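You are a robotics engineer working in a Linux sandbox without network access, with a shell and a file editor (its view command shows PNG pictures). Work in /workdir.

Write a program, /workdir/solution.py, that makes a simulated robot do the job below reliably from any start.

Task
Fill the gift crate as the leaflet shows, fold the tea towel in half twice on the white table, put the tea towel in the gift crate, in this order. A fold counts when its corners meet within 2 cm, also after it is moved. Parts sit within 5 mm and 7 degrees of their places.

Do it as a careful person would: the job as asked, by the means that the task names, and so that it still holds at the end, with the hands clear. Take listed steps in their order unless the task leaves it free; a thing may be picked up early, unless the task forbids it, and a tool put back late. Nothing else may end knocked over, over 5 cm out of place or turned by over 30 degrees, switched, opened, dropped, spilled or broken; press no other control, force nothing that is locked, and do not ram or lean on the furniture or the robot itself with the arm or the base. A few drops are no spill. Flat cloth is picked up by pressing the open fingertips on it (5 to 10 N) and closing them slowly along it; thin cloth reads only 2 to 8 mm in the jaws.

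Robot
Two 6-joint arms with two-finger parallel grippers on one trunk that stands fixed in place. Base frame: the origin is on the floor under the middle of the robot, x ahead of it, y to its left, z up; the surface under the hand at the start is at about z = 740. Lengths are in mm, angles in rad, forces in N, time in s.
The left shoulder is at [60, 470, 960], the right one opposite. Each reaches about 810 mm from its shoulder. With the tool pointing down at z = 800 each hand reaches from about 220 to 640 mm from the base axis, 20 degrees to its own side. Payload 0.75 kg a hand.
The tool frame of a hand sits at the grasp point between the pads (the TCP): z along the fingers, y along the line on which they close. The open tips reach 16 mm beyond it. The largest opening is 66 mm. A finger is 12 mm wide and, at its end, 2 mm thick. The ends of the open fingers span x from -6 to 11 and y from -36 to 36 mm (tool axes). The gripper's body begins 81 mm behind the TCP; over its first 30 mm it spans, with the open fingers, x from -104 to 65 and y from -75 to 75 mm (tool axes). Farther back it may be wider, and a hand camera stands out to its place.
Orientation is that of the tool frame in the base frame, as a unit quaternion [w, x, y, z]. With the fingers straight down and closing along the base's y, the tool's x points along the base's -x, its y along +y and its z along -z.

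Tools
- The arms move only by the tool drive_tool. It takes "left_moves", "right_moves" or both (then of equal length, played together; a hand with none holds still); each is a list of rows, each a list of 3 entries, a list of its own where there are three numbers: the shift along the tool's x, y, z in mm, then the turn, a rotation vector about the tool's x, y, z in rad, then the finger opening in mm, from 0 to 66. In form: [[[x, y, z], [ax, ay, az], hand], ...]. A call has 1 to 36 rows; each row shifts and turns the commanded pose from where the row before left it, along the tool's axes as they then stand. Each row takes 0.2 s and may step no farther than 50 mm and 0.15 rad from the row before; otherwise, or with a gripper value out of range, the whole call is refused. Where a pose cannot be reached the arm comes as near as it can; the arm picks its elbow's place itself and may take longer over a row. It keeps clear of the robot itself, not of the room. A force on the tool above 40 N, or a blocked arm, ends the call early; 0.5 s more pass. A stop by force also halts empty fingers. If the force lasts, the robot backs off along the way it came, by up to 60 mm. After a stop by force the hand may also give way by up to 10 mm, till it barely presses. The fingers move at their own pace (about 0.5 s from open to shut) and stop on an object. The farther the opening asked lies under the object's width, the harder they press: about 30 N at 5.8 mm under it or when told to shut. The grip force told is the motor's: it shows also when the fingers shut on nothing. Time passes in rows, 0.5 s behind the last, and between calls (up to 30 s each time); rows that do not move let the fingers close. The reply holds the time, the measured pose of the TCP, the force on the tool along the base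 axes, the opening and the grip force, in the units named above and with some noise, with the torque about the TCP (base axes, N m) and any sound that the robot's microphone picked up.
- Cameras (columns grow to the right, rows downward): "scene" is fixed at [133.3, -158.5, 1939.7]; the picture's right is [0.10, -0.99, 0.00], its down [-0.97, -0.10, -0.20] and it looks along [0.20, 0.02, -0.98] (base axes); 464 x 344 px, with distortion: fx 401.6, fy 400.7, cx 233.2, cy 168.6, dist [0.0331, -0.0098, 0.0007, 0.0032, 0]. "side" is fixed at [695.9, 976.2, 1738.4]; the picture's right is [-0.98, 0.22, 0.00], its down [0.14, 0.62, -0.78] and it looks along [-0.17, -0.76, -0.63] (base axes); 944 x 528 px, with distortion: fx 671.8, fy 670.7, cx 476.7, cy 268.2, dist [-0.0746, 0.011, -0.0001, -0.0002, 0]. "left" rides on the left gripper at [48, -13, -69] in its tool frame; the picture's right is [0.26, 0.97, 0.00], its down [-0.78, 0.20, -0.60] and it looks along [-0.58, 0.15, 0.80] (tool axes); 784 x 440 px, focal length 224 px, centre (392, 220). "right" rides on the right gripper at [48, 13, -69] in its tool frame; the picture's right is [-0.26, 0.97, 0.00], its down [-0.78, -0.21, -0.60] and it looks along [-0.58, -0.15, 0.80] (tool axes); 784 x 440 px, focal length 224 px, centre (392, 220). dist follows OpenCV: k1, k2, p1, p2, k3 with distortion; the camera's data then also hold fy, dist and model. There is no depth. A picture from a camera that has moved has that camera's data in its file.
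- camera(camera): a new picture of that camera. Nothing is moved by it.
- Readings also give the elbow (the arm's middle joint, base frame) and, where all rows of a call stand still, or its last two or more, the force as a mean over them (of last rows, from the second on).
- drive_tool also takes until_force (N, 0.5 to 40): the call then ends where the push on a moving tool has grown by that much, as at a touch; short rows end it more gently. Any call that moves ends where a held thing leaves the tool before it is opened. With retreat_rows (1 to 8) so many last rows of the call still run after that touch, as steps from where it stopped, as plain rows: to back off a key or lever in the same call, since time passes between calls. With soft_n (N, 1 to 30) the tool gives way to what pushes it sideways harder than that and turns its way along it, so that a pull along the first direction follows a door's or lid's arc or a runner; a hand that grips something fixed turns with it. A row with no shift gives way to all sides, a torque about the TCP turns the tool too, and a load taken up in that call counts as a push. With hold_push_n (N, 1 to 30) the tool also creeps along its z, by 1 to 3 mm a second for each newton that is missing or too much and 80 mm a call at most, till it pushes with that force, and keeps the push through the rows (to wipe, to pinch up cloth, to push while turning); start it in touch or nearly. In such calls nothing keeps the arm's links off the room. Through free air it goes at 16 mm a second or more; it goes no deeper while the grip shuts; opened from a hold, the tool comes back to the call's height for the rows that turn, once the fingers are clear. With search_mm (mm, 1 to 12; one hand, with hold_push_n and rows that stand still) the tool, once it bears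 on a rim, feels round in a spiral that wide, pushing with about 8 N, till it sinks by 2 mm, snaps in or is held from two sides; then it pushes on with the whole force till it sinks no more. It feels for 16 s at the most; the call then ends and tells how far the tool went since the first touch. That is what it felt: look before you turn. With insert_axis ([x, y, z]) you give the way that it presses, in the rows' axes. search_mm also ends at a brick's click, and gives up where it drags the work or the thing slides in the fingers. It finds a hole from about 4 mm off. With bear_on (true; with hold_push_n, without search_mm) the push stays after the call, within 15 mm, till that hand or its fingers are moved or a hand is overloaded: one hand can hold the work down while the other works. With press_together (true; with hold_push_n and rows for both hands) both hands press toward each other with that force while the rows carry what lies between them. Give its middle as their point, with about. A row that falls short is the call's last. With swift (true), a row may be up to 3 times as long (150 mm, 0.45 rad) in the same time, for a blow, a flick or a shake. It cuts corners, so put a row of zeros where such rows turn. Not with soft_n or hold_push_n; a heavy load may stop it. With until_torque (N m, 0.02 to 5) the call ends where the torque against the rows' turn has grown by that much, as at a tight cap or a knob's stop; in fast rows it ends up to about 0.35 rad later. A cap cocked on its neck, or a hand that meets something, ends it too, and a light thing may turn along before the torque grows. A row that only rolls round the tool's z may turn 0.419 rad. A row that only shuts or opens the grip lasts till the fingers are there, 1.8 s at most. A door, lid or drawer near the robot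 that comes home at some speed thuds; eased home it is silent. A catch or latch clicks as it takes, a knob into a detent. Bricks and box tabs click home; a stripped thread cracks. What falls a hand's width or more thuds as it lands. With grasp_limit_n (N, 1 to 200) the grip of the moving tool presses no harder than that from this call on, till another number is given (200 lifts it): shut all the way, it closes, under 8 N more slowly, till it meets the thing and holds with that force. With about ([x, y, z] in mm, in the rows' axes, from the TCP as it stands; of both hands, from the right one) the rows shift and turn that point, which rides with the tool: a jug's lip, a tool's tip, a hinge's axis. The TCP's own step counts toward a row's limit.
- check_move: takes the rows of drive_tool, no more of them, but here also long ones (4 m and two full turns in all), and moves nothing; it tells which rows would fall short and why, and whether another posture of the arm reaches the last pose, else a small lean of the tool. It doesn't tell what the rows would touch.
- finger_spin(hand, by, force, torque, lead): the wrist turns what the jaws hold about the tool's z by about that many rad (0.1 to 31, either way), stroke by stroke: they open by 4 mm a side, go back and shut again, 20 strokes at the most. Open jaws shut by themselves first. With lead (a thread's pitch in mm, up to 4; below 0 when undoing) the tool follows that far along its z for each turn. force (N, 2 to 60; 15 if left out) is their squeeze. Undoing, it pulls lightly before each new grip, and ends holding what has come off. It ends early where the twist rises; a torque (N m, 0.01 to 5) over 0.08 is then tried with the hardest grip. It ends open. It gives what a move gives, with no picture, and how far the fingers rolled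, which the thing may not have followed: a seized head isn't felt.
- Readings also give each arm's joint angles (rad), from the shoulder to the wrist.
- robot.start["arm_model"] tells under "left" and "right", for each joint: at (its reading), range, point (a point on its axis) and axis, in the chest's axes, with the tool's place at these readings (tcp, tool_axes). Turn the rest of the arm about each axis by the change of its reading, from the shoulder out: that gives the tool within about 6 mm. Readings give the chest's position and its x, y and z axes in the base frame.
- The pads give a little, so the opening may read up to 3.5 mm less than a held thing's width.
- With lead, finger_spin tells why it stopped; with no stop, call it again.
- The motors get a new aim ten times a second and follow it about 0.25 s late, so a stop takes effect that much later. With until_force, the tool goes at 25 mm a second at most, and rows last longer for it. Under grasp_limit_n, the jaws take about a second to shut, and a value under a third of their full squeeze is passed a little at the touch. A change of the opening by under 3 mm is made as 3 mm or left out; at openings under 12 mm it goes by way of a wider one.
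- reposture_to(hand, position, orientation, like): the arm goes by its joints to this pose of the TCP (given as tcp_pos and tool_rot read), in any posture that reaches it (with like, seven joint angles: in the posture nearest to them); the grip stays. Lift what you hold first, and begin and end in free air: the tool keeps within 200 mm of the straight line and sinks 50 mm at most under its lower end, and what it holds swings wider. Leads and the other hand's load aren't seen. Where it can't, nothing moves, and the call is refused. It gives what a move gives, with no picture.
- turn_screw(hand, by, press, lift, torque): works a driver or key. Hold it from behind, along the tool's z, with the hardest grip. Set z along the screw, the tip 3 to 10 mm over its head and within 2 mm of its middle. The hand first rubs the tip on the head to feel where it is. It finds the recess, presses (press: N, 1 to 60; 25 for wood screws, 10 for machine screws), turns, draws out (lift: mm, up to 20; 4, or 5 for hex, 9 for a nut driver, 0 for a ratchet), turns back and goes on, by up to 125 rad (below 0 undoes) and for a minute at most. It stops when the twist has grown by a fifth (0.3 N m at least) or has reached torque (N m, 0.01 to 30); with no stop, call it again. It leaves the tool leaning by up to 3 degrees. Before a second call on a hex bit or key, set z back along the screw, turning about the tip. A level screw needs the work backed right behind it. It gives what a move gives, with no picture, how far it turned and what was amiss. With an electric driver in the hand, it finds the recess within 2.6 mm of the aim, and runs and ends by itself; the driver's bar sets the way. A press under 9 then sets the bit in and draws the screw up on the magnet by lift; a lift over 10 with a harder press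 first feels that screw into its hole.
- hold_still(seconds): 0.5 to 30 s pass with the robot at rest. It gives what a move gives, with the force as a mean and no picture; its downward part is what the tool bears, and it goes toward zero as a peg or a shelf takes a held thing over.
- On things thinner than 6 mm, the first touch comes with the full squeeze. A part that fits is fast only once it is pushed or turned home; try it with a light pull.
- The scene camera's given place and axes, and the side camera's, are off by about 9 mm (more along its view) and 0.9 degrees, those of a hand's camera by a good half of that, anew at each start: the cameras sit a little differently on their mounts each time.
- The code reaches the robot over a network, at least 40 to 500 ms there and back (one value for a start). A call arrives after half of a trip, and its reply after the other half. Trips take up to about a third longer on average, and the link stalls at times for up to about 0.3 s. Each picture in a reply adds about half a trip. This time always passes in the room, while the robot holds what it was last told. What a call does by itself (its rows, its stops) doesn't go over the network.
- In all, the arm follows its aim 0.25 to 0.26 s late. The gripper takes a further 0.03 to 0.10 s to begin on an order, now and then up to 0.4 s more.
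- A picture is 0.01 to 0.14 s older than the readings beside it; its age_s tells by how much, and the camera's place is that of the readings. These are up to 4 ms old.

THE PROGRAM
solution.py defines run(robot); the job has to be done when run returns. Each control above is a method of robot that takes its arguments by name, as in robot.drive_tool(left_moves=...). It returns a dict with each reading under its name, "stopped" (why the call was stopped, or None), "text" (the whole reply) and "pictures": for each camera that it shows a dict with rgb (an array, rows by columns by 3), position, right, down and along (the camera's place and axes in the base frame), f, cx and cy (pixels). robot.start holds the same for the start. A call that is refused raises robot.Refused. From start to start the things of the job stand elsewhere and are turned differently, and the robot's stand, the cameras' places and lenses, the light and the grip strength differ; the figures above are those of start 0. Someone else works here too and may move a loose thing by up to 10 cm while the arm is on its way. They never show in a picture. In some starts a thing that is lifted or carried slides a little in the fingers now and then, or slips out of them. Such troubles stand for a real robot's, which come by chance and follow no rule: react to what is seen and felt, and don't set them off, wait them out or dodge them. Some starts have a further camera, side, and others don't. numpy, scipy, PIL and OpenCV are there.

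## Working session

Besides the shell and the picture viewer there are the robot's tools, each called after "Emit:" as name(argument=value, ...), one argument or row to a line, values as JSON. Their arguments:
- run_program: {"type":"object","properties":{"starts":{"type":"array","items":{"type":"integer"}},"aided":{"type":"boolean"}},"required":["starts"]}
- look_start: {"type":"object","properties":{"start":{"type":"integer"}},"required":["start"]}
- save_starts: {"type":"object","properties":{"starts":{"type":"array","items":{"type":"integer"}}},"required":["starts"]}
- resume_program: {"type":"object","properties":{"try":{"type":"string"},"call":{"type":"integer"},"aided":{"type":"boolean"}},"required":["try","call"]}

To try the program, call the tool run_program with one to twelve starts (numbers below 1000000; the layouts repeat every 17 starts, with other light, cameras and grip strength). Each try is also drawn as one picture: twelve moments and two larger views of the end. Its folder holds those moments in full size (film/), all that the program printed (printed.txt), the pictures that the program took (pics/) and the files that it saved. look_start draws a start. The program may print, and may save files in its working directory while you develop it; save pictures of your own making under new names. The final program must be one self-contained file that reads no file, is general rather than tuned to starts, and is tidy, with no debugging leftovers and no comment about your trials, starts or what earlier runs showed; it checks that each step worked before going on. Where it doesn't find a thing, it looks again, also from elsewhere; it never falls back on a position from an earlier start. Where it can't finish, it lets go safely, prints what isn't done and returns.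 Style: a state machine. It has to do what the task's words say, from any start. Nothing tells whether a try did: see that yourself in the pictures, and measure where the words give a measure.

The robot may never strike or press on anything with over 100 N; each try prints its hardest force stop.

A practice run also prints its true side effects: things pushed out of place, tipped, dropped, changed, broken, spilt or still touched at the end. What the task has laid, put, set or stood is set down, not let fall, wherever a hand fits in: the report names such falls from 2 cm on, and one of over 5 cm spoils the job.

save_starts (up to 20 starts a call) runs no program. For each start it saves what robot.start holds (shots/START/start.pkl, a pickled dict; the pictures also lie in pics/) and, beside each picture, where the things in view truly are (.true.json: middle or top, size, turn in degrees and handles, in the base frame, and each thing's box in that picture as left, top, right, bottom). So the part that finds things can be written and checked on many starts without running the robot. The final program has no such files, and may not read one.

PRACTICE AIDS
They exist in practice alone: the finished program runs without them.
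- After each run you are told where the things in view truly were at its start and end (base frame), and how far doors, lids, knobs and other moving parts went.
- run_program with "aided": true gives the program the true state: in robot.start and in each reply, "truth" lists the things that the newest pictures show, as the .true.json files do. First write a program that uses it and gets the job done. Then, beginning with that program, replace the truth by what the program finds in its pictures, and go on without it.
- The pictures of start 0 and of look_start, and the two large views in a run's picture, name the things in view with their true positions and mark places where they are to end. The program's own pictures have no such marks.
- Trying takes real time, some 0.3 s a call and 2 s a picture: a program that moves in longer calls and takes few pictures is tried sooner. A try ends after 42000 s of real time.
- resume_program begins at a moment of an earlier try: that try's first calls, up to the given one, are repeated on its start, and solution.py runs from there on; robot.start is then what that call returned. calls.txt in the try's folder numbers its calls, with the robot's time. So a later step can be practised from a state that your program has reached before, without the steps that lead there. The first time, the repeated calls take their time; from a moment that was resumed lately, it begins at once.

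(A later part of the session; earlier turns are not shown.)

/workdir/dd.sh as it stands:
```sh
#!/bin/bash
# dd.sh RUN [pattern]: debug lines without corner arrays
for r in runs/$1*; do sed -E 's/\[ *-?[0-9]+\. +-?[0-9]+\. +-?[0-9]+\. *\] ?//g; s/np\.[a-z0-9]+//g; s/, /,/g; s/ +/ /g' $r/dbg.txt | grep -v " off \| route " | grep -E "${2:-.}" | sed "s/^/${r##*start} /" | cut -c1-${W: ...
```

```bash
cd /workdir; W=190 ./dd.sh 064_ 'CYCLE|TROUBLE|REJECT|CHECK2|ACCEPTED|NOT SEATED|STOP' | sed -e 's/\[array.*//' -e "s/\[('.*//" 
```

```text
416 [171 210s] TROUBLE PICK it is not where it was 
416 [313 364s] CYCLE 1
416 [321 382s] STOP stopped in row 2 (left hand): the held thing left the tool; the commanded pose is now the measured one
416 [395 493s] STOP stopped in row 2 (right hand): the held thing left the tool; the commanded pose is now the measured one
416 [432 553s] STOP stopped in row 2 (right hand): the held thing left the tool; the commanded pose is now the measured one
416 [509 680s] STOP stopped in row 2 (left hand): the held thing left the tool; the commanded pose is now the measured one
416 [559 766s] STOP stopped in row 3 (right hand): the held thing left the tool; the commanded pose is now the measured one
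416 [583 801s] STOP stopped in row 3 (right hand): the held thing left the tool; the commanded pose is now the measured one
416 [621 859s] CHECK2 0.08 9 5.8 7 true (0,4,1) (7,-10,4) (0,-9,5) (3,-1,12) L2 (-10,12,3) L3 (-3,12,4) L4 (-4,4,11) max 15
416 [632 882s] CHECK2 0.08 12 6.2 6 true (1,4,1) (7,-10,4) (2,-7,6) (4,0,13) L2 (-2,15,3) L3 (3,11,5) L4 (-1,5,12) max 15
416 [640 895s] STOP stopped in row 15 (right hand): the held thing left the tool; the commanded pose is now the measured one
416 [664 923s] CHECK2 0.1 6 9.2 8 true (-1,0,9) (-3,0,11) (-11,1,14) (-2,0,21) L2 (2,-1,2) L3 (10,-3,5) L4 (1,-1,12) max 12
416 [664 923s] REJECT the corners do not meet L2 (2,-1,2) L3 (10,-3,5) L4 (1,-1,12) max 12
416 [664 923s] TROUBLE CHECK_STOWED the corners do not meet 
416 [671 931s] CYCLE 2
416 [680 949s] STOP stopped in row 2 (right hand): the held thing left the tool; the commanded pose is now the measured one
416 [801 1139s] STOP stopped in row 2 (left hand): the held thing left the tool; the commanded pose is now the measured one
416 [873 1259s] STOP stopped in row 3 (right hand): the held thing left the tool; the commanded pose is now the measured one
416 [912 1318s] CHECK2 0.1 14 12.2 11 true (-14,18,2) (-10,3,3) (-4,-2,1) (4,-2,15) L2 (-9,12,1) L3 (-17,14,-1) L4 (-24,11,13) max 29
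416 [912 1318s] REJECT the corners do not meet L2 (-9,12,1) L3 (-17,14,-1) L4 (-24,11,13) max 29
416 [912 1318s] TROUBLE CHECK_SECOND the corners do not meet 
416 [919 1327s] CYCLE 3
416 [951 1378s] TROUBLE TAKE_DIAGONAL it has left the fingers 
416 [958 1390s] CYCLE 4
416 [967 1410s] STOP stopped in row 2 (right hand): the held thing left the tool; the commanded pose is now the measured one
416 [1162 1725s] STOP stopped in row 2 (right hand): the held thing left the tool; the commanded pose is now the measured one
416 [1184 1761s] STOP stopped in row 2 (left hand): the held thing left the tool; the commanded pose is now the measured one
416 [1242 1857s] STOP stopped in row 2 (left hand): the held thing left the tool; the commanded pose is now the measured one
416 [1264 1894s] STOP stopped in row 2 (left hand): the held thing left the tool; the commanded pose is now the measured one
416 [1286 1929s] STOP stopped in row 2 (left hand): the held thing left the tool; the commanded pose is now the measured one
416 [1431 2141s] TROUBLE TAKE_DIAGONAL the fingers do not catch it 
417 [292 349s] CYCLE 1
417 [394 522s] STOP stopped in row 2 (right hand): the held thing left the tool; the commanded pose is now the measured one
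417 [459 626s] STOP stopped in row 3 (left hand): the held thing left the tool; the commanded pose is now the measured one
417 [587 825s] STOP stopped in row 2 (left hand): the held thing left the tool; the commanded pose is now the measured one
417 [624 886s] STOP stopped in row 2 (left hand): the held thing left the tool; the commanded pose is now the measured one
417 [646 922s] STOP stopped in row 2 (left hand): the held thing left the tool; the commanded pose is now the measured one
417 [719 1043s] STOP stopped in row 11 (right hand): the held thing left the tool; the commanded pose is now the measured one
417 [758 1103s] CHECK2 0.13 10 3.2 7 true (8,-9,5) (6,-4,10) (5,-2,11) (0,1,20) L2 (2,-4,5) L3 (3,-6,6) L4 (9,-9,15) max 19
417 [789 1143s] CHECK2 0.13 3 2.2 4 true (0,-4,11) (-2,0,16) (-4,2,17) (-1,1,21) L2 (3,-4,5) L3 (5,-5,6) L4 (2,-5,10) max 11
417 [789 1143s] ACCEPTED L2 (3,-4,5) L3 (5,-5,6) L4 (2,-5,10) max 11 
417 [789 1143s] TROUBLE CHECK_STOWED again 
417 [796 1152s] CYCLE 2
417 [805 1171s] STOP stopped in row 2 (right hand): the held thing left the tool; the commanded pose is now the measured one
417 [844 1250s] TROUBLE TAKE_DIAGONAL it has left the fingers 
417 [851 1262s] CYCLE 3
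417 [869 1295s] STOP stopped in row 2 (right hand): the held thing left the tool; the commanded pose is now the measured one
417 [930 1384s] STOP stopped in row 2 (left hand): the held thing left the tool; the commanded pose is now the measured one
417 [1035 1559s] STOP stopped in row 3 (left hand): the held thing left the tool; the commanded pose is now the measured one
417 [1058 1596s] STOP stopped in row 2 (right hand): the held thing left the tool; the commanded pose is now the measured one
417 [1167 1771s] CHECK2 0.09 1 -0.3 1 true (7,0,5) (11,1,8) (13,-3,9) (3,-1,13) L2 (-4,-1,3) L3 (-6,2,4) L4 (4,1,8) max 10
417 [1198 1817s] CHECK2 0.1 1 0.8 2 true (-4,6,12) (-1,7,15) (1,3,15) (0,0,18) L2 (-2,-1,3) L3 (-6,2,3) L4 (-5,5,6) max 9
417 [1198 1817s] ACCEPTED L2 (-2,-1,3) L3 (-6,2,3) L4 (-5,5,6) max 9 
419 [318 473s] TROUBLE PICK the fingers missed it 
419 [383 564s] CYCLE 1
419 [499 783s] STOP stopped in row 2 (right hand): the held thing left the tool; the commanded pose is now the measured one
419 [618 1021s] STOP stopped in row 3 (right hand): the held thing left the tool; the commanded pose is now the measured one
419 [680 1128s] CHECK2 0.23 2 1.8 4 true (8,1,1) (7,-4,2) (-2,2,5) (0,2,14) L2 (0,5,1) L3 (10,1,4) L4 (8,0,13) max 15
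419 [680 1128s] REJECT the corners do not meet L2 (0,5,1) L3 (10,1,4) L4 (8,0,13) max 15
419 [680 1128s] TROUBLE CHECK_SECOND the corners do not meet 
419 [687 1139s] CYCLE 2
419 [696 1160s] STOP stopped in row 2 (right hand): the held thing left the tool; the commanded pose is now the measured one
419 [811 1349s] TROUBLE TAKE_DIAGONAL the fingers do not catch it 
419 [818 1362s] CYCLE 3
419 [896 1513s] STOP stopped in row 2 (left hand): the held thing left the tool; the commanded pose is now the measured one
419 [1002 1716s] STOP stopped in row 2 (left hand): the held thing left the tool; the commanded pose is now the measured one
419 [1052 1814s] STOP stopped in row 3 (right hand): the held thing left the tool; the commanded pose is now the measured one
419 [1109 1918s] CHECK2 0.08 3 4.7 7 true (-1,1,4) (6,-3,4) (-6,9,13) (-2,3,12) L2 (-7,4,0) L3 (5,-8,9) L4 (1,-2,8) max 19
419 [1140 1971s] CHECK2 0.33 4 10.5 9 true (-4,8,10) (1,8,11) (-10,16,24) (0,4,17) L2 (-5,0,1) L3 (7,-7,14) L4 (-5,4,7) max 19
419 [1140 1971s] REJECT the corners do not meet L2 (-5,0,1) L3 (7,-7,14) L4 (-5,4,7) max 19
419 [1140 1971s] TROUBLE CHECK_STOWED the corners do not meet 
421 [138 156s] STOP stopped in row 5 (right hand): the held thing left the tool; the commanded pose is now the measured one
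421 [138 156s] TROUBLE PLACE stopped in row 5 (right hand): the held thing left the tool; the commanded pose is now the measured one 
421 [222 252s] NOT SEATED
421 [403 446s] CYCLE 1
421 [576 736s] CHECK2 0.2 5 6.0 8 true (7,-2,2) (13,-9,3) (3,-5,4) (1,3,20) L2 (-6,6,1) L3 (4,3,2) L4 (6,-5,18) max 23
421 [576 736s] REJECT the corners do not meet L2 (-6,6,1) L3 (4,3,2) L4 (6,-5,18) max 23
421 [576 736s] TROUBLE CHECK_SECOND the corners do not meet 
421 [583 745s] CYCLE 2
421 [695 906s] TROUBLE TAKE_DIAGONAL the fingers do not catch it 
421 [702 923s] CYCLE 3
421 [711 942s] STOP stopped in row 2 (right hand): the held thing left the tool; the commanded pose is now the measured one
421 [955 1318s] STOP stopped in row 2 (left hand): the held thing left the tool; the commanded pose is now the measured one
421 [977 1355s] STOP stopped in row 2 (left hand): the held thing left the tool; the commanded pose is now the measured one
421 [1047 1477s] STOP stopped in row 3 (right hand): the held thing left the tool; the commanded pose is now the measured one
421 [1104 1571s] CHECK2 0.12 4 2.2 6 true (6,-5,1) (8,-4,3) (2,-3,6) (-1,3,18) L2 (-2,-1,2) L3 (4,-2,5) L4 (7,-8,17) max 20
421 [1135 1612s] CHECK2 0.13 6 2.7 5 true (8,-3,8) (4,3,8) (-1,2,12) (3,3,23) L2 (5,-5,0) L3 (10,-4,4) L4 (6,-5,15) max 16
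421 [1135 1612s] ACCEPTED L2 (5,-5,0) L3 (10,-4,4) L4 (6,-5,15) max 16 
423 [316 484s] CYCLE 1
423 [401 648s] STOP stopped in row 2 (left hand): the held thing left the tool; the commanded pose is now the measured one
423 [438 720s] STOP stopped in row 2 (left hand): the held thing left the tool; the commanded pose is now the measured one
423 [469 774s] STOP stopped in row 2 (left hand): the held thing left the tool; the commanded pose is now the measured one
423 [516 860s] STOP stopped in row 2 (left hand): the held thing left the tool; the commanded pose is now the measured one
423 [698 1218s] CHECK2 0.09 5 4.3 5 true (-10,-1,2) (-9,2,3) (-4,-6,3) (-5,2,16) L2 (-1,-3,1) L3 (-6,5,1) L4 (-5,-3,14) max 15
423 [709 1247s] CHECK2 0.1 6 4.3 6 true (-5,7,2) (-3,10,4) (2,1,4) (2,8,16) L2 (3,-2,2) L3 (-5,-7,2) L4 (2,-7,14) max 15
423 [740 1297s] CHECK2 0.26 16 16.2 12 true (-15,6,9) (-14,8,11) (-4,-6,12) (5,6,25) L2 (2,-1,2) L3 (-10,-12,3) L4 (3,-20,16) max 25
423 [740 1297s] REJECT the corners do not meet L2 (2,-1,2) L3 (-10,-12,3) L4 (3,-20,16) max 25
423 [740 1297s] TROUBLE CHECK_STOWED the corners do not meet 
423 [747 1307s] CYCLE 2
423 [756 1326s] STOP stopped in row 2 (right hand): the held thing left the tool; the commanded pose is now the measured one
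423 [914 1623s] STOP stopped in row 1 (right hand): the held thing left the tool; the commanded pose is now the measured one
423 [914 1623s] TROUBLE TAKE_EDGE it has left the fingers 
423 [921 1638s] CYCLE 3
423 [999 1775s] STOP stopped in row 3 (left hand): the held thing left the tool; the commanded pose is now the measured one
423 [1124 2002s] STOP stopped in row 2 (left hand): the held thing left the tool; the commanded pose is now the measured one
423 [1173 2100s] STOP stopped in row 3 (right hand): the held thing left the tool; the commanded pose is now the measured one
423 [1230 2207s] CHECK2 0.23 5 5.2 8 true (-13,10,3) (-10,2,3) (0,-5,3) (-5,0,16) L2 (-4,8,0) L3 (-14,14,0) L4 (-9,9,13) max 19
423 [1230 2207s] REJECT the corners do not meet L2 (-4,8,0) L3 (-14,14,0) L4 (-9,9,13) max 19
423 [1230 2207s] TROUBLE CHECK_SECOND the corners do not meet 
425 [274 424s] CYCLE 1
425 [282 444s] STOP stopped in row 2 (left hand): the held thing left the tool; the commanded pose is now the measured one
425 [367 608s] STOP stopped in row 3 (left hand): the held thing left the tool; the commanded pose is now the measured one
425 [426 731s] STOP stopped in row 2 (right hand): the held thing left the tool; the commanded pose is now the measured one
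425 [448 774s] STOP stopped in row 2 (right hand): the held thing left the tool; the commanded pose is now the measured one
425 [553 999s] CHECK2 0.11 4 32.4 14 true (-1,-31,1) (3,-29,6) (1,-33,8) (2,-33,11) L2 (-4,-2,5) L3 (-2,2,7) L4 (-3,2,10) max 10
425 [553 999s] REJECT the corners do not meet L2 (-4,-2,5) L3 (-2,2,7) L4 (-3,2,10) max 10
425 [553 999s] TROUBLE CHECK_SECOND the corners do not meet 
425 [560 1012s] CYCLE 2
425 [602 1086s] TROUBLE TAKE_DIAGONAL the fingers do not catch it 
425 [610 1106s] CYCLE 3
425 [652 1186s] TROUBLE TAKE_DIAGONAL the fingers do not catch it 
425 [660 1206s] CYCLE 4
425 [669 1228s] STOP stopped in row 2 (right hand): the held thing left the tool; the commanded pose is now the measured one
425 [806 1487s] STOP stopped in row 2 (right hand): the held thing left the tool; the commanded pose is now the measured one
425 [828 1530s] STOP stopped in row 2 (right hand): the held thing left the tool; the commanded pose is now the measured one
425 [990 1864s] CHECK2 0.12 10 31.9 12 true (-7,-24,4) (-2,-22,4) (1,-35,4) (1,-34,11) L2 (-5,-2,0) L3 (-10,10,0) L4 (-9,9,7) max 14
425 [990 1864s] REJECT the corners do not meet L2 (-5,-2,0) L3 (-10,10,0) L4 (-9,9,7) max 14
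425 [990 1864s] TROUBLE CHECK_SECOND the corners do not meet 
426 [336 389s] CYCLE 1
426 [450 582s] STOP stopped in row 2 (left hand): the held thing left the tool; the commanded pose is now the measured one
426 [557 755s] STOP stopped in row 2 (right hand): the held thing left the tool; the commanded pose is now the measured one
426 [664 932s] STOP stopped in row 2 (right hand): the held thing left the tool; the commanded pose is now the measured one
426 [803 1170s] STOP stopped in row 3 (right hand): the held thing left the tool; the commanded pose is now the measured one
426 [860 1260s] CHECK2 0.13 2 0.5 6 true (-6,5,3) (-4,6,6) (-2,3,8) (0,4,9) L2 (-2,-2,3) L3 (-4,1,5) L4 (-6,0,6) max 8
426 [891 1300s] CHECK2 0.18 5 2.2 2 true (-11,6,9) (-11,7,15) (-10,4,17) (-1,4,17) L2 (0,-1,6) L3 (-1,2,8) L4 (-10,1,8) max 12
426 [891 1300s] REJECT the corners do not meet L2 (0,-1,6) L3 (-1,2,8) L4 (-10,1,8) max 12
426 [891 1300s] TROUBLE CHECK_STOWED the corners do not meet 
426 [898 1308s] CYCLE 2
426 [906 1319s] STOP stopped in row 10 (right hand): the held thing left the tool; the commanded pose is now the measured one
426 [982 1447s] STOP stopped in row 3 (left hand): the held thing left the tool; the commanded pose is now the measured one
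426 [1186 1733s] TROUBLE TAKE_DIAGONAL the fingers do not catch it 
428 [213 254s] NOT SEATED
428 [366 436s] CYCLE 1
428 [435 551s] STOP stopped in row 2 (left hand): the held thing left the tool; the commanded pose is now the measured one
428 [482 627s] STOP stopped in row 2 (left hand): the held thing left the tool; the commanded pose is now the measured one
428 [656 934s] STOP stopped in row 3 (right hand): the held thing left the tool; the commanded pose is now the measured one
428 [671 956s] REJECT the fingers do not hold two flat layers left (-8,2,-1) right (-12,-13,-3)
428 [671 956s] TROUBLE CLAMP_CORNERS the fingers do not hold two flat layers 
428 [679 970s] CYCLE 2
428 [870 1297s] CHECK2 0.08 1 1.0 3 true (4,-2,2) (2,-1,6) (62,58,6) (-2,1,7) L2 (2,-1,4) L3 (-49,-67,4) L4 (6,-2,5) max 85
428 [881 1322s] CHECK2 0.11 1 -0.1 2 true (6,0,2) (4,3,8) (63,60,5) (2,3,10) L2 (3,2,6) L3 (58,-59,3) L4 (3,4,8) max 83
428 [912 1364s] CHECK2 0.16 3 5.7 2 true (1,-2,8) (-2,-1,13) (51,61,10) (1,0,14) L2 (0,3,5) L3 (72,-37,2) L4 (2,0,6) max 82
428 [912 1364s] ACCEPTED L2 (0,3,5) L3 (72,-37,2) L4 (2,0,6) max 82 
428 [912 1364s] TROUBLE CHECK_STOWED again 
428 [919 1372s] CYCLE 3
428 [928 1391s] STOP stopped in row 2 (right hand): the held thing left the tool; the commanded pose is now the measured one
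428 [1065 1594s] TROUBLE TAKE_DIAGONAL the fingers do not catch it 
429 [296 429s] CYCLE 1
429 [366 559s] STOP stopped in row 2 (right hand): the held thing left the tool; the commanded pose is now the measured one
429 [403 628s] STOP stopped in row 2 (right hand): the held thing left the tool; the commanded pose is now the measured one
429 [473 749s] STOP stopped in row 3 (left hand): the held thing left the tool; the commanded pose is now the measured one
429 [530 856s] STOP stopped in row 2 (left hand): the held thing left the tool; the commanded pose is now the measured one
429 [651 1075s] STOP stopped in row 2 (right hand): the held thing left the tool; the commanded pose is now the measured one
429 [777 1314s] CHECK2 0.08 5 0.3 9 true (6,-4,3) (7,-1,5) (3,3,5) (-2,1,10) L2 (-1,-3,2) L3 (3,-7,2) L4 (8,-5,7) max 11
429 [808 1361s] CHECK2 0.17 7 0.7 8 true (2,4,8) (2,9,12) (-4,10,12) (3,4,17) L2 (1,-5,4) L3 (7,-5,4) L4 (-1,0,9) max 10
429 [808 1361s] ACCEPTED L2 (1,-5,4) L3 (7,-5,4) L4 (-1,0,9) max 10 
429 [808 1361s] TROUBLE CHECK_STOWED again 
429 [815 1371s] CYCLE 2
429 [840 1429s] STOP stopped in row 2 (right hand): the held thing left the tool; the commanded pose is now the measured one
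429 [948 1592s] TROUBLE TAKE_EDGE the hands cannot get there 
430 [231 290s] NOT SEATED
430 [395 464s] CYCLE 1
430 [404 482s] STOP stopped in row 2 (left hand): the held thing left the tool; the commanded pose is now the measured one
430 [583 770s] CHECK2 0.1 8 3.7 6 true (9,-5,1) (6,-6,3) (5,-2,7) (3,2,15) L2 (3,1,2) L3 (4,-3,6) L4 (7,-6,14) max 16
430 [594 795s] CHECK2 0.12 6 2.8 3 true (9,-7,1) (5,-8,3) (4,-3,7) (5,-2,17) L2 (-1,4,2) L3 (4,5,6) L4 (5,4,16) max 17
430 [603 813s] STOP stopped in row 4 (right hand): the held thing left the tool; the commanded pose is now the measured one
430 [626 838s] CHECK2 0.2 8 9.1 9 true (-2,-12,7) (-5,-12,9) (-4,-7,17) (7,-1,24) L2 (0,3,2) L3 (5,2,10) L4 (11,-9,17) max 22
430 [626 838s] REJECT the corners do not meet L2 (0,3,2) L3 (5,2,10) L4 (11,-9,17) max 22
430 [626 838s] TROUBLE CHECK_STOWED the corners do not meet 
430 [633 846s] CYCLE 2
430 [642 862s] STOP stopped in row 2 (right hand): the held thing left the tool; the commanded pose is now the measured one
430 [774 1063s] TROUBLE TAKE_DIAGONAL the fingers do not catch it 
430 [781 1075s] CYCLE 3
430 [877 1227s] STOP stopped in row 2 (left hand): the held thing left the tool; the commanded pose is now the measured one
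430 [987 1406s] CHECK2 0.13 28 34.4 10 true (-22,-13,3) (-25,-10,6) (-22,-9,8) (-28,-1,18) L2 (3,-3,3) L3 (0,-4,5) L4 (6,-12,15) max 20
430 [987 1406s] REJECT the corners do not meet L2 (3,-3,3) L3 (0,-4,5) L4 (6,-12,15) max 20
430 [987 1406s] TROUBLE CHECK_SECOND the corners do not meet 
430 [994 1415s] CYCLE 4
430 [1265 1845s] CHECK2 0.09 2 0.3 4 true (2,5,3) (5,0,5) (4,-2,10) (2,1,15) L2 (-3,5,2) L3 (-2,7,7) L4 (0,4,12) max 12
430 [1276 1870s] CHECK2 0.08 2 0.6 4 true (2,3,3) (4,-3,4) (3,-5,10) (2,-1,14) L2 (-6,-2,1) L3 (-8,0,7) L4 (-4,0,11) max 11
430 [1307 1912s] CHECK2 0.13 7 6.8 6 true (-5,4,13) (-2,-1,13) (-1,-2,24) (6,-1,23) L2 (-5,-4,0) L3 (-5,-5,11) L4 (-3,-12,10) max 15
430 [1307 1912s] ACCEPTED L2 (-5,-4,0) L3 (-5,-5,11) L4 (-3,-12,10) max 15 
431 [344 401s] CYCLE 1
431 [352 418s] STOP stopped in row 2 (left hand): the held thing left the tool; the commanded pose is now the measured one
431 [389 477s] STOP stopped in row 3 (left hand): the held thing left the tool; the commanded pose is now the measured one
431 [460 603s] STOP stopped in row 3 (right hand): the held thing left the tool; the commanded pose is now the measured one
431 [517 693s] CHECK2 0.09 17 5.3 8 true (3,-14,2) (6,-14,3) (2,-9,5) (-6,-2,7) L2 (-3,0,1) L3 (1,-5,3) L4 (9,-12,5) max 17
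431 [517 693s] REJECT the corners do not meet L2 (-3,0,1) L3 (1,-5,3) L4 (9,-12,5) max 17
431 [517 693s] TROUBLE CHECK_SECOND the corners do not meet 
431 [524 702s] CYCLE 2
431 [657 880s] STOP stopped in row 1 (left hand): the held thing left the tool; the commanded pose is now the measured one
431 [657 880s] TROUBLE TAKE_DIAGONAL it has left the fingers 
431 [664 893s] CYCLE 3
431 [838 1167s] STOP stopped in row 3 (left hand): the held thing left the tool; the commanded pose is now the measured one
431 [883 1242s] STOP stopped in row 2 (left hand): the held thing left the tool; the commanded pose is now the measured one
431 [956 1364s] STOP stopped in row 3 (right hand): the held thing left the tool; the commanded pose is now the measured one
431 [995 1421s] CHECK2 0.09 11 9.6 7 true (-5,-7,2) (-3,-9,3) (-6,-10,4) (-7,-2,10) L2 (-3,2,1) L3 (0,3,2) L4 (2,-5,8) max 11
431 [995 1421s] REJECT the corners do not meet L2 (-3,2,1) L3 (0,3,2) L4 (2,-5,8) max 11
431 [995 1421s] TROUBLE CHECK_SECOND the corners do not meet 
431 [1002 1430s] CYCLE 4
431 [1011 1448s] STOP stopped in row 2 (right hand): the held thing left the tool; the commanded pose is now the measured one
431 [1085 1550s] STOP stopped in row 1 (left hand): the held thing left the tool; the commanded pose is now the measured one
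431 [1085 1550s] TROUBLE TAKE_DIAGONAL it has left the fingers 
432 [291 364s] CYCLE 1
432 [360 482s] STOP stopped in row 2 (right hand): the held thing left the tool; the commanded pose is now the measured one
432 [409 570s] STOP stopped in row 3 (right hand): the held thing left the tool; the commanded pose is now the measured one
432 [471 669s] CHECK2 0.1 2 0.6 4 true (-2,5,1) (-2,2,3) (-1,2,8) (-6,6,13) L2 (0,3,2) L3 (-1,3,7) L4 (4,0,12) max 12
432 [482 694s] CHECK2 0.11 1 -0.1 3 true (5,10,1) (4,8,3) (5,7,8) (3,9,11) L2 (-2,1,2) L3 (-3,0,7) L4 (-1,2,10) max 10
432 [491 710s] STOP stopped in row 4 (right hand): the held thing left the tool; the commanded pose is now the measured one
432 [514 736s] CHECK2 0.11 3 5.3 6 true (-8,25,9) (9,7,7) (-2,5,12) (2,6,13) L2 (-17,-18,-2) L3 (-19,-7,3) L4 (-18,-11,4) max 24
432 [514 736s] ACCEPTED L2 (-17,-18,-2) L3 (-19,-7,3) L4 (-18,-11,4) max 24 
432 [514 736s] TROUBLE CHECK_STOWED again 
432 [521 743s] CYCLE 2
432 [546 802s] STOP stopped in row 2 (right hand): the held thing left the tool; the commanded pose is now the measured one
432 [580 850s] TROUBLE TAKE_DIAGONAL the fingers do not catch it 
432 [588 866s] CYCLE 3
432 [628 931s] TROUBLE TAKE_DIAGONAL the fingers do not catch it 
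432 [635 944s] CYCLE 4
432 [677 1006s] TROUBLE TAKE_DIAGONAL the fingers do not catch it 
432 [685 1023s] CYCLE 5
432 [727 1089s] TROUBLE TAKE_DIAGONAL the fingers do not catch it 
432 [735 1106s] CYCLE 6
432 [777 1168s] TROUBLE TAKE_DIAGONAL the fingers do not catch it 
432 [785 1185s] CYCLE 7
432 [794 1204s] STOP stopped in row 2 (right hand): the held thing left the tool; the commanded pose is now the measured one
432 [1028 1585s] TROUBLE SPREAD it does not lie flat 
```

```bash
cd /workdir; awk '/CYCLE 2/{p=1} p' runs/064_start432/dbg.txt | grep -v ' rec \|  aim\|  crate' | cut -c1-210 | head -120
```

```text
[521 743s] CYCLE 2
[527 750s]    off [ 3.5  3.   4.8  1.1 -1.1  0.1]
[529 760s]   pressed (8.1, 11.6, array([ 1.,  1., -2.]), 13) [ 354. -407.  762.] [ 362. -391.  751.] [ 353. -408.  753.] [ 352. -400.  759.]
[532 762s]   lifted [4.3] [ 362. -402.  754.] [ 363. -392.  749.] [ 362. -406.  748.] [ 361. -395.  754.]
[533 770s]   drew [4.2] [ 374. -398. 1266.] | [ 331. -337. 1194.] [ 351. -348. 1147.] [ 343. -332. 1191.] [ 331. -328. 1192.]
[533 770s] == RESCUE_TOWEL
[536 781s]   drew [4.0] [340. -76. 796.] | [299.  -9. 745.] [330. -88. 741.] [311. -12. 741.] [305.  -3. 744.]
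[537 783s] == LIFT_TOWEL
[543 792s]    off [ 4.5  2.4  8.8  1.1 -0.9 -0.1]
[545 801s]   pressed (6.9, 7.3, array([2., 3., 3.]), 12) [254. -44. 742.] [332. -87. 742.] [309. -12. 741.] [287. -10. 741.]
[546 802s] STOP stopped in row 2 (right hand): the held thing left the tool; the commanded pose is now the measured one
[549 804s]   lifted [2.2] [257. -35. 745.] [333. -84. 741.] [311.  -8. 741.] [288.  -9. 741.]
[550 806s]   drew [2.2] [367. -73. 963.] | [348.   5. 848.] [340. -80. 834.] [351.  -6. 825.] [344.  -2. 827.]
[550 806s] == TAKE_DIAGONAL
[551 811s]   drew [2.1] [ 357.   48. 1344.] | [ 387.  114. 1236.] [ 318.  109. 1224.] [ 384.  -14. 1011.] [ 411.  111. 1031.]
[555 815s]   missed [675.  -2. 825.] False [ 431.   84. 1236.] [ 344.   94. 1212.] [ 369.    1. 1010.] [ 415.   53. 1025.]
[556 818s]   drew [2.1] [ 356.   46. 1345.] | [ 439.   55. 1251.] [ 355.   80. 1208.] [ 409.   -8. 1024.] [ 416.   79. 1037.]
[560 822s]   missed [670.   1. 826.] False [ 438.   54. 1252.] [ 355.   79. 1208.] [ 408.   -9. 1025.] [ 417.   78. 1037.]
[561 826s]   drew [1.9] [ 355.   46. 1346.] | [ 417.    5. 1203.] [ 381.   75. 1201.] [ 343.  -13. 1023.] [ 381.   37. 1007.]
[565 830s]   missed [671.   0. 826.] False [ 418.    3. 1204.] [ 379.   79. 1203.] [ 349.  -13. 1023.] [ 381.   43. 1006.]
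[566 833s]   drew [2.1] [ 357.   46. 1345.] | [ 412.   24. 1230.] [ 316.   93. 1213.] [ 404.  -11. 1016.] [ 434.   52. 1020.]
[570 837s]   missed [676.  -2. 825.] False [ 405.   24. 1229.] [ 315.   87. 1212.] [ 410.  -16. 1018.] [ 423.   58. 1018.]
[571 840s]   drew [2.1] [ 355.   47. 1345.] | [ 409.   20. 1217.] [ 373.  128. 1220.] [ 396.    8. 1013.] [ 419.   50. 1012.]
[575 844s]   missed [671.  -1. 827.] False [ 404.   16. 1217.] [ 374.  126. 1220.] [ 385.   -2. 1013.] [ 415.   40. 1012.]
[576 846s]   drew [2.1] [ 357.   47. 1342.] | [ 401.   43. 1219.] [ 313.   95. 1214.] [ 401.    5. 1008.] [ 410.   53. 1013.]
[580 850s]   missed [675.  -1. 825.] False [ 399.   43. 1219.] [ 316.   98. 1214.] [ 397.    0. 1009.] [ 411.   59. 1013.]
[580 850s] TROUBLE TAKE_DIAGONAL the fingers do not catch it [('take_diagonal', 2705)]
[583 850s] == RESCUE_TOWEL
[587 864s]   drew [2.1] [340. -75. 794.] | [ 451. -129.  756.] [390. -21. 741.] [ 501. -138.  744.] [506. -62. 741.]
[588 866s] == LIFT_TOWEL
[588 866s] CYCLE 3
[594 876s]    off [ 4.6  4.6  7.4  0.6 -0.9 -0.4]
[596 881s]   pressed (3.8, 33.1, array([3., 3., 3.]), 12) [ 449. -120.  769.] [374. -22. 745.] [ 500. -140.  745.] [506. -62. 741.]
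[599 888s]   lifted [5.1] [ 451. -126.  765.] [368. -26. 741.] [ 498. -141.  745.] [506. -62. 741.]
[600 890s]   drew [5.1] [418. -82. 964.] | [ 456. -124.  875.] [420. -73. 862.] [ 499. -141.  743.] [506. -64. 741.]
[600 890s] == TAKE_DIAGONAL
[601 895s]   drew [4.6] [ 357.   47. 1344.] | [ 404.   10. 1225.] [ 398.   72. 1239.] [ 271.   29. 1035.] [ 426.   54. 1025.]
[605 899s]   missed [677.  -3. 825.] False [ 403.   11. 1225.] [ 398.   73. 1240.] [ 270.   35. 1035.] [ 424.   57. 1026.]
[606 902s]   drew [4.6] [ 356.   47. 1346.] | [ 423.   25. 1241.] [ 389.   64. 1240.] [ 378.  -34. 1036.] [ 424.   78. 1036.]
[610 906s]   missed [678.  -2. 826.] False [ 423.   25. 1241.] [ 389.   63. 1240.] [ 384.  -36. 1037.] [ 424.   78. 1036.]
[611 910s]   drew [3.3] [ 355.   47. 1346.] | [ 343.   -2. 1230.] [ 352.   39. 1241.] [ 257.   88. 1054.] [ 319.   26. 1030.]
[615 914s]   missed [683.  -6. 824.] False [ 344.   -2. 1231.] [ 352.   38. 1241.] [ 258.   94. 1054.] [ 324.   25. 1030.]
[616 917s]   drew [3.1] [ 356.   47. 1346.] | [ 411.   21. 1228.] [ 392.   68. 1237.] [ 340.  -22. 1029.] [ 426.   77. 1027.]
[620 921s]   missed [672.  -0. 826.] False [ 411.   20. 1229.] [ 391.   66. 1237.] [ 336.  -27. 1031.] [ 427.   70. 1027.]
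[621 924s]   drew [3.1] [ 356.   47. 1346.] | [ 375.    0. 1223.] [ 378.   48. 1235.] [ 275.  106. 1038.] [ 371.   18. 1021.]
[625 928s]   missed [678.  -2. 824.] False [ 374.    1. 1223.] [ 377.   49. 1235.] [ 272.  110. 1040.] [ 367.   20. 1020.]
[626 930s]   drew [3.1] [ 356.   48. 1344.] | [ 399.   12. 1222.] [ 388.   60. 1233.] [ 275.   72. 1029.] [ 404.   41. 1018.]
[628 931s]   missed [ 370.   59. 1024.] False [ 399.   12. 1223.] [ 389.   60. 1234.] [ 273.   67. 1029.] [ 405.   41. 1019.]
[628 931s] TROUBLE TAKE_DIAGONAL the fingers do not catch it [('take_diagonal', 2705)]
[631 931s] == RESCUE_TOWEL
[634 942s]   drew [3.1] [339. -74. 793.] | [ 354. -157.  741.] [ 397. -129.  761.] [ 378. -123.  741.] [ 478. -127.  741.]
[635 944s] == LIFT_TOWEL
[635 944s] CYCLE 4
[641 954s]    off [ 3.6  5.   7.1  0.8 -0.9 -0.4]
[643 958s]   pressed (4.3, 33.0, array([6., 3., 4.]), 15) [ 338. -170.  741.] [ 390. -144.  756.] [ 378. -123.  741.] [ 477. -129.  741.]
[646 961s]   lifted [4.3] [ 318. -168.  754.] [ 386. -147.  752.] [ 377. -125.  741.] [ 475. -133.  741.]
[647 963s]   drew [4.3] [ 386. -103.  964.] | [ 380. -151.  952.] [ 420. -115.  858.] [ 294. -113.  753.] [ 461. -152.  743.]
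[647 963s] == TAKE_DIAGONAL
[648 968s]   drew [4.0] [ 357.   48. 1344.] | [ 339.   59. 1292.] [ 398.   69. 1246.] [ 365.   62. 1152.] [ 395.   86. 1086.]
[652 972s]   missed [668.   1. 826.] False [ 338.   59. 1293.] [ 396.   69. 1247.] [ 364.   61. 1153.] [ 392.   85. 1086.]
[653 975s]   drew [4.0] [ 357.   47. 1345.] | [ 368.   23. 1293.] [ 420.   51. 1258.] [ 310.   38. 1130.] [ 398.   40. 1076.]
[657 979s]   missed [675.  -2. 825.] False [ 368.   23. 1293.] [ 419.   49. 1258.] [ 294.   46. 1131.] [ 392.   33. 1076.]
[658 983s]   drew [3.8] [ 355.   47. 1346.] | [ 333.   83. 1334.] [ 364.   45. 1192.] [ 355.  109. 1131.] [ 304.   93. 1086.]
[662 987s]   missed [676.  -2. 825.] False [ 333.   82. 1334.] [ 367.   45. 1192.] [ 358.  110. 1131.] [ 309.   88. 1085.]
[663 990s]   drew [3.8] [ 357.   47. 1345.] | [ 350.   38. 1289.] [ 437.   46. 1230.] [ 328.   70. 1130.] [ 360.   47. 1070.]
[667 994s]   missed [673.  -1. 826.] False [ 349.   38. 1289.] [ 436.   46. 1230.] [ 323.   71. 1131.] [ 352.   48. 1071.]
[668 997s]   drew [3.8] [ 356.   47. 1345.] | [ 332.   73. 1308.] [ 401.   28. 1184.] [ 362.  120. 1137.] [ 329.   90. 1076.]
[672 1001s]   missed [669.   1. 826.] False [ 332.   72. 1308.] [ 402.   27. 1185.] [ 364.  121. 1138.] [ 332.   88. 1076.]
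[673 1003s]   drew [3.6] [ 357.   48. 1343.] | [ 336.   57. 1291.] [ 413.   32. 1194.] [ 366.  111. 1135.] [ 351.   84. 1073.]
[677 1006s]   missed [671.  -0. 826.] False [ 336.   57. 1291.] [ 413.   32. 1194.] [ 366.  110. 1135.] [ 350.   83. 1073.]
[677 1006s] TROUBLE TAKE_DIAGONAL the fingers do not catch it [('take_diagonal', 2705)]
[680 1006s] == RESCUE_TOWEL
[684 1021s]   drew [3.8] [338. -74. 793.] | [300. -93. 769.] [ 463. -106.  751.] [383. -40. 741.] [ 424. -145.  742.]
[685 1023s] == LIFT_TOWEL
[685 1023s] CYCLE 5
[691 1032s]    off [ 3.7  4.6  7.3  0.6 -0.8 -0.5]
[693 1041s]   pressed (8.2, 8.7, array([4., 2., 2.]), 12) [ 298. -117.  741.] [ 459. -101.  758.] [384. -40. 741.] [ 424. -145.  743.]
[696 1044s]   lifted [5.2] [ 296. -117.  759.] [ 455. -100.  756.] [383. -39. 741.] [ 424. -146.  743.]
[697 1046s]   drew [5.2] [377. -81. 963.] | [370. -95. 945.] [417. -43. 755.] [334. -47. 741.] [ 360. -148.  764.]
[697 1046s] == TAKE_DIAGONAL
[698 1050s]   drew [5.0] [ 356.   47. 1346.] | [ 352.   67. 1335.] [ 430.   64. 1157.] [ 373.   94. 1128.] [ 338.   78. 1146.]
[702 1055s]   missed [673.  -1. 826.] False [ 351.   67. 1335.] [ 431.   62. 1157.] [ 374.   92. 1128.] [ 338.   77. 1145.]
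[703 1058s]   drew [5.0] [ 356.   46. 1345.] | [ 362.   51. 1320.] [ 407.   13. 1173.] [ 364.   77. 1110.] [ 363.   18. 1134.]
[707 1062s]   missed [674.  -1. 826.] False [ 362.   51. 1320.] [ 405.   14. 1173.] [ 362.   78. 1111.] [ 363.   17. 1134.]
[708 1066s]   drew [4.8] [ 356.   46. 1346.] | [ 355.   65. 1357.] [ 390.   59. 1126.] [ 320.   78. 1122.] [ 291.  103. 1152.]
[712 1070s]   missed [674.  -1. 826.] False [ 355.   65. 1357.] [ 390.   58. 1126.] [ 320.   77. 1122.] [ 289.   98. 1152.]
[713 1073s]   drew [4.8] [ 355.   47. 1346.] | [ 355.   61. 1325.] [ 408.   31. 1156.] [ 373.   87. 1114.] [ 346.   49. 1131.]
[717 1077s]   missed [677.  -3. 825.] False [ 354.   60. 1325.] [ 406.   30. 1157.] [ 368.   89. 1114.] [ 341.   50. 1132.]
[718 1080s]   drew [4.6] [ 355.   48. 1345.] | [ 346.   67. 1343.] [ 408.   48. 1135.] [ 350.   93. 1115.] [ 313.   75. 1138.]
[722 1083s]   missed [679.  -3. 825.] False [ 346.   67. 1343.] [ 410.   45. 1136.] [ 351.   89. 1115.] [ 313.   71. 1138.]
[723 1085s]   drew [4.6] [ 356.   48. 1344.] | [ 350.   67. 1330.] [ 414.   44. 1143.] [ 369.   95. 1115.] [ 339.   63. 1131.]
[727 1089s]   missed [674.  -1. 825.] False [ 350.   67. 1330.] [ 413.   43. 1143.] [ 370.   98. 1115.] [ 338.   67. 1131.]
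[727 1089s] TROUBLE TAKE_DIAGONAL the fingers do not catch it [('take_diagonal', 2705)]
[730 1089s] == RESCUE_TOWEL
[734 1104s]   drew [4.6] [338. -75. 793.] | [324. -72. 777.] [ 466. -110.  741.] [441. -47. 745.] [ 353. -129.  741.]
[735 1106s] == LIFT_TOWEL
[735 1106s] CYCLE 6
[741 1115s]    off [ 3.3  5.4  7.   0.6 -0.8 -0.2]
[743 1120s]   pressed (5.5, 22.5, array([4., 2., 3.]), 16) [284. -46. 755.] [ 467. -112.  741.] [441. -46. 744.] [ 351. -130.  741.]
[746 1122s]   lifted [3.3] [277. -50. 784.] [ 467. -112.  741.] [441. -46. 744.] [ 351. -130.  741.]
[747 1125s]   drew [3.3] [389. -85. 963.] | [346. -48. 970.] [372. -86. 777.] [453. -38. 747.] [ 368. -100.  776.]
[747 1125s] == TAKE_DIAGONAL
[748 1129s]   drew [3.1] [ 355.   48. 1343.] | [ 337.   70. 1389.] [ 373.   69. 1138.] [ 397.  128. 1113.] [ 356.   53. 1170.]
[752 1133s]   missed [671.  -1. 826.] False [ 337.   70. 1390.] [ 373.   68. 1139.] [ 395.  126. 1113.] [ 359.   52. 1172.]
[753 1136s]   drew [3.1] [ 355.   48. 1346.] | [ 304.   66. 1332.] [ 374.   33. 1139.] [ 373.  110. 1096.] [ 374.   21. 1162.]
[757 1140s]   missed [673.  -2. 826.] False [ 303.   66. 1332.] [ 374.   32. 1139.] [ 370.  108. 1095.] [ 374.   20. 1162.]
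[758 1144s]   drew [3.1] [ 354.   47. 1345.] | [ 404.   -8. 1341.] [ 329.   87. 1150.] [ 371.   47. 1088.] [ 309.   74. 1184.]
[762 1148s]   missed [678.  -3. 825.] False [ 403.   -8. 1341.] [ 331.   86. 1150.] [ 375.   41. 1089.] [ 311.   73. 1184.]
[763 1151s]   drew [3.1] [ 355.   47. 1345.] | [ 311.   68. 1359.] [ 368.   42. 1130.] [ 379.  101. 1099.] [ 355.   41. 1159.]
[767 1155s]   missed [677.  -3. 825.] False [ 310.   68. 1360.] [ 367.   43. 1130.] [ 380.  103. 1099.] [ 355.   43. 1159.]
[768 1158s]   drew [3.1] [ 353.   48. 1345.] | [ 352.   53. 1386.] [ 346.   67. 1135.] [ 398.   79. 1100.] [ 335.   66. 1174.]
[772 1162s]   missed [671.  -0. 827.] False [ 352.   52. 1386.] [ 350.   62. 1136.] [ 408.   66. 1101.] [ 338.   63. 1175.]
[773 1164s]   drew [3.1] [ 356.   48. 1342.] | [ 333.   61. 1374.] [ 375.   52. 1129.] [ 408.   94. 1103.] [ 359.   48. 1166.]
[777 1168s]   missed [681.  -5. 825.] False [ 333.   61. 1376.] [ 370.   55. 1129.] [ 396.   99. 1104.] [ 356.   50. 1167.]
[777 1168s] TROUBLE TAKE_DIAGONAL the fingers do not catch it [('take_diagonal', 2705)]
[780 1168s] == RESCUE_TOWEL
[784 1183s]   drew [3.1] [337. -75. 792.] | [341. -19. 810.] [359. -76. 741.] [ 458. -110.  762.] [367. -74. 741.]
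[785 1185s] == LIFT_TOWEL
[785 1185s] CYCLE 7
[791 1194s]    off [ 2.9  3.9  6.   0.6 -0.9 -0.5]
```

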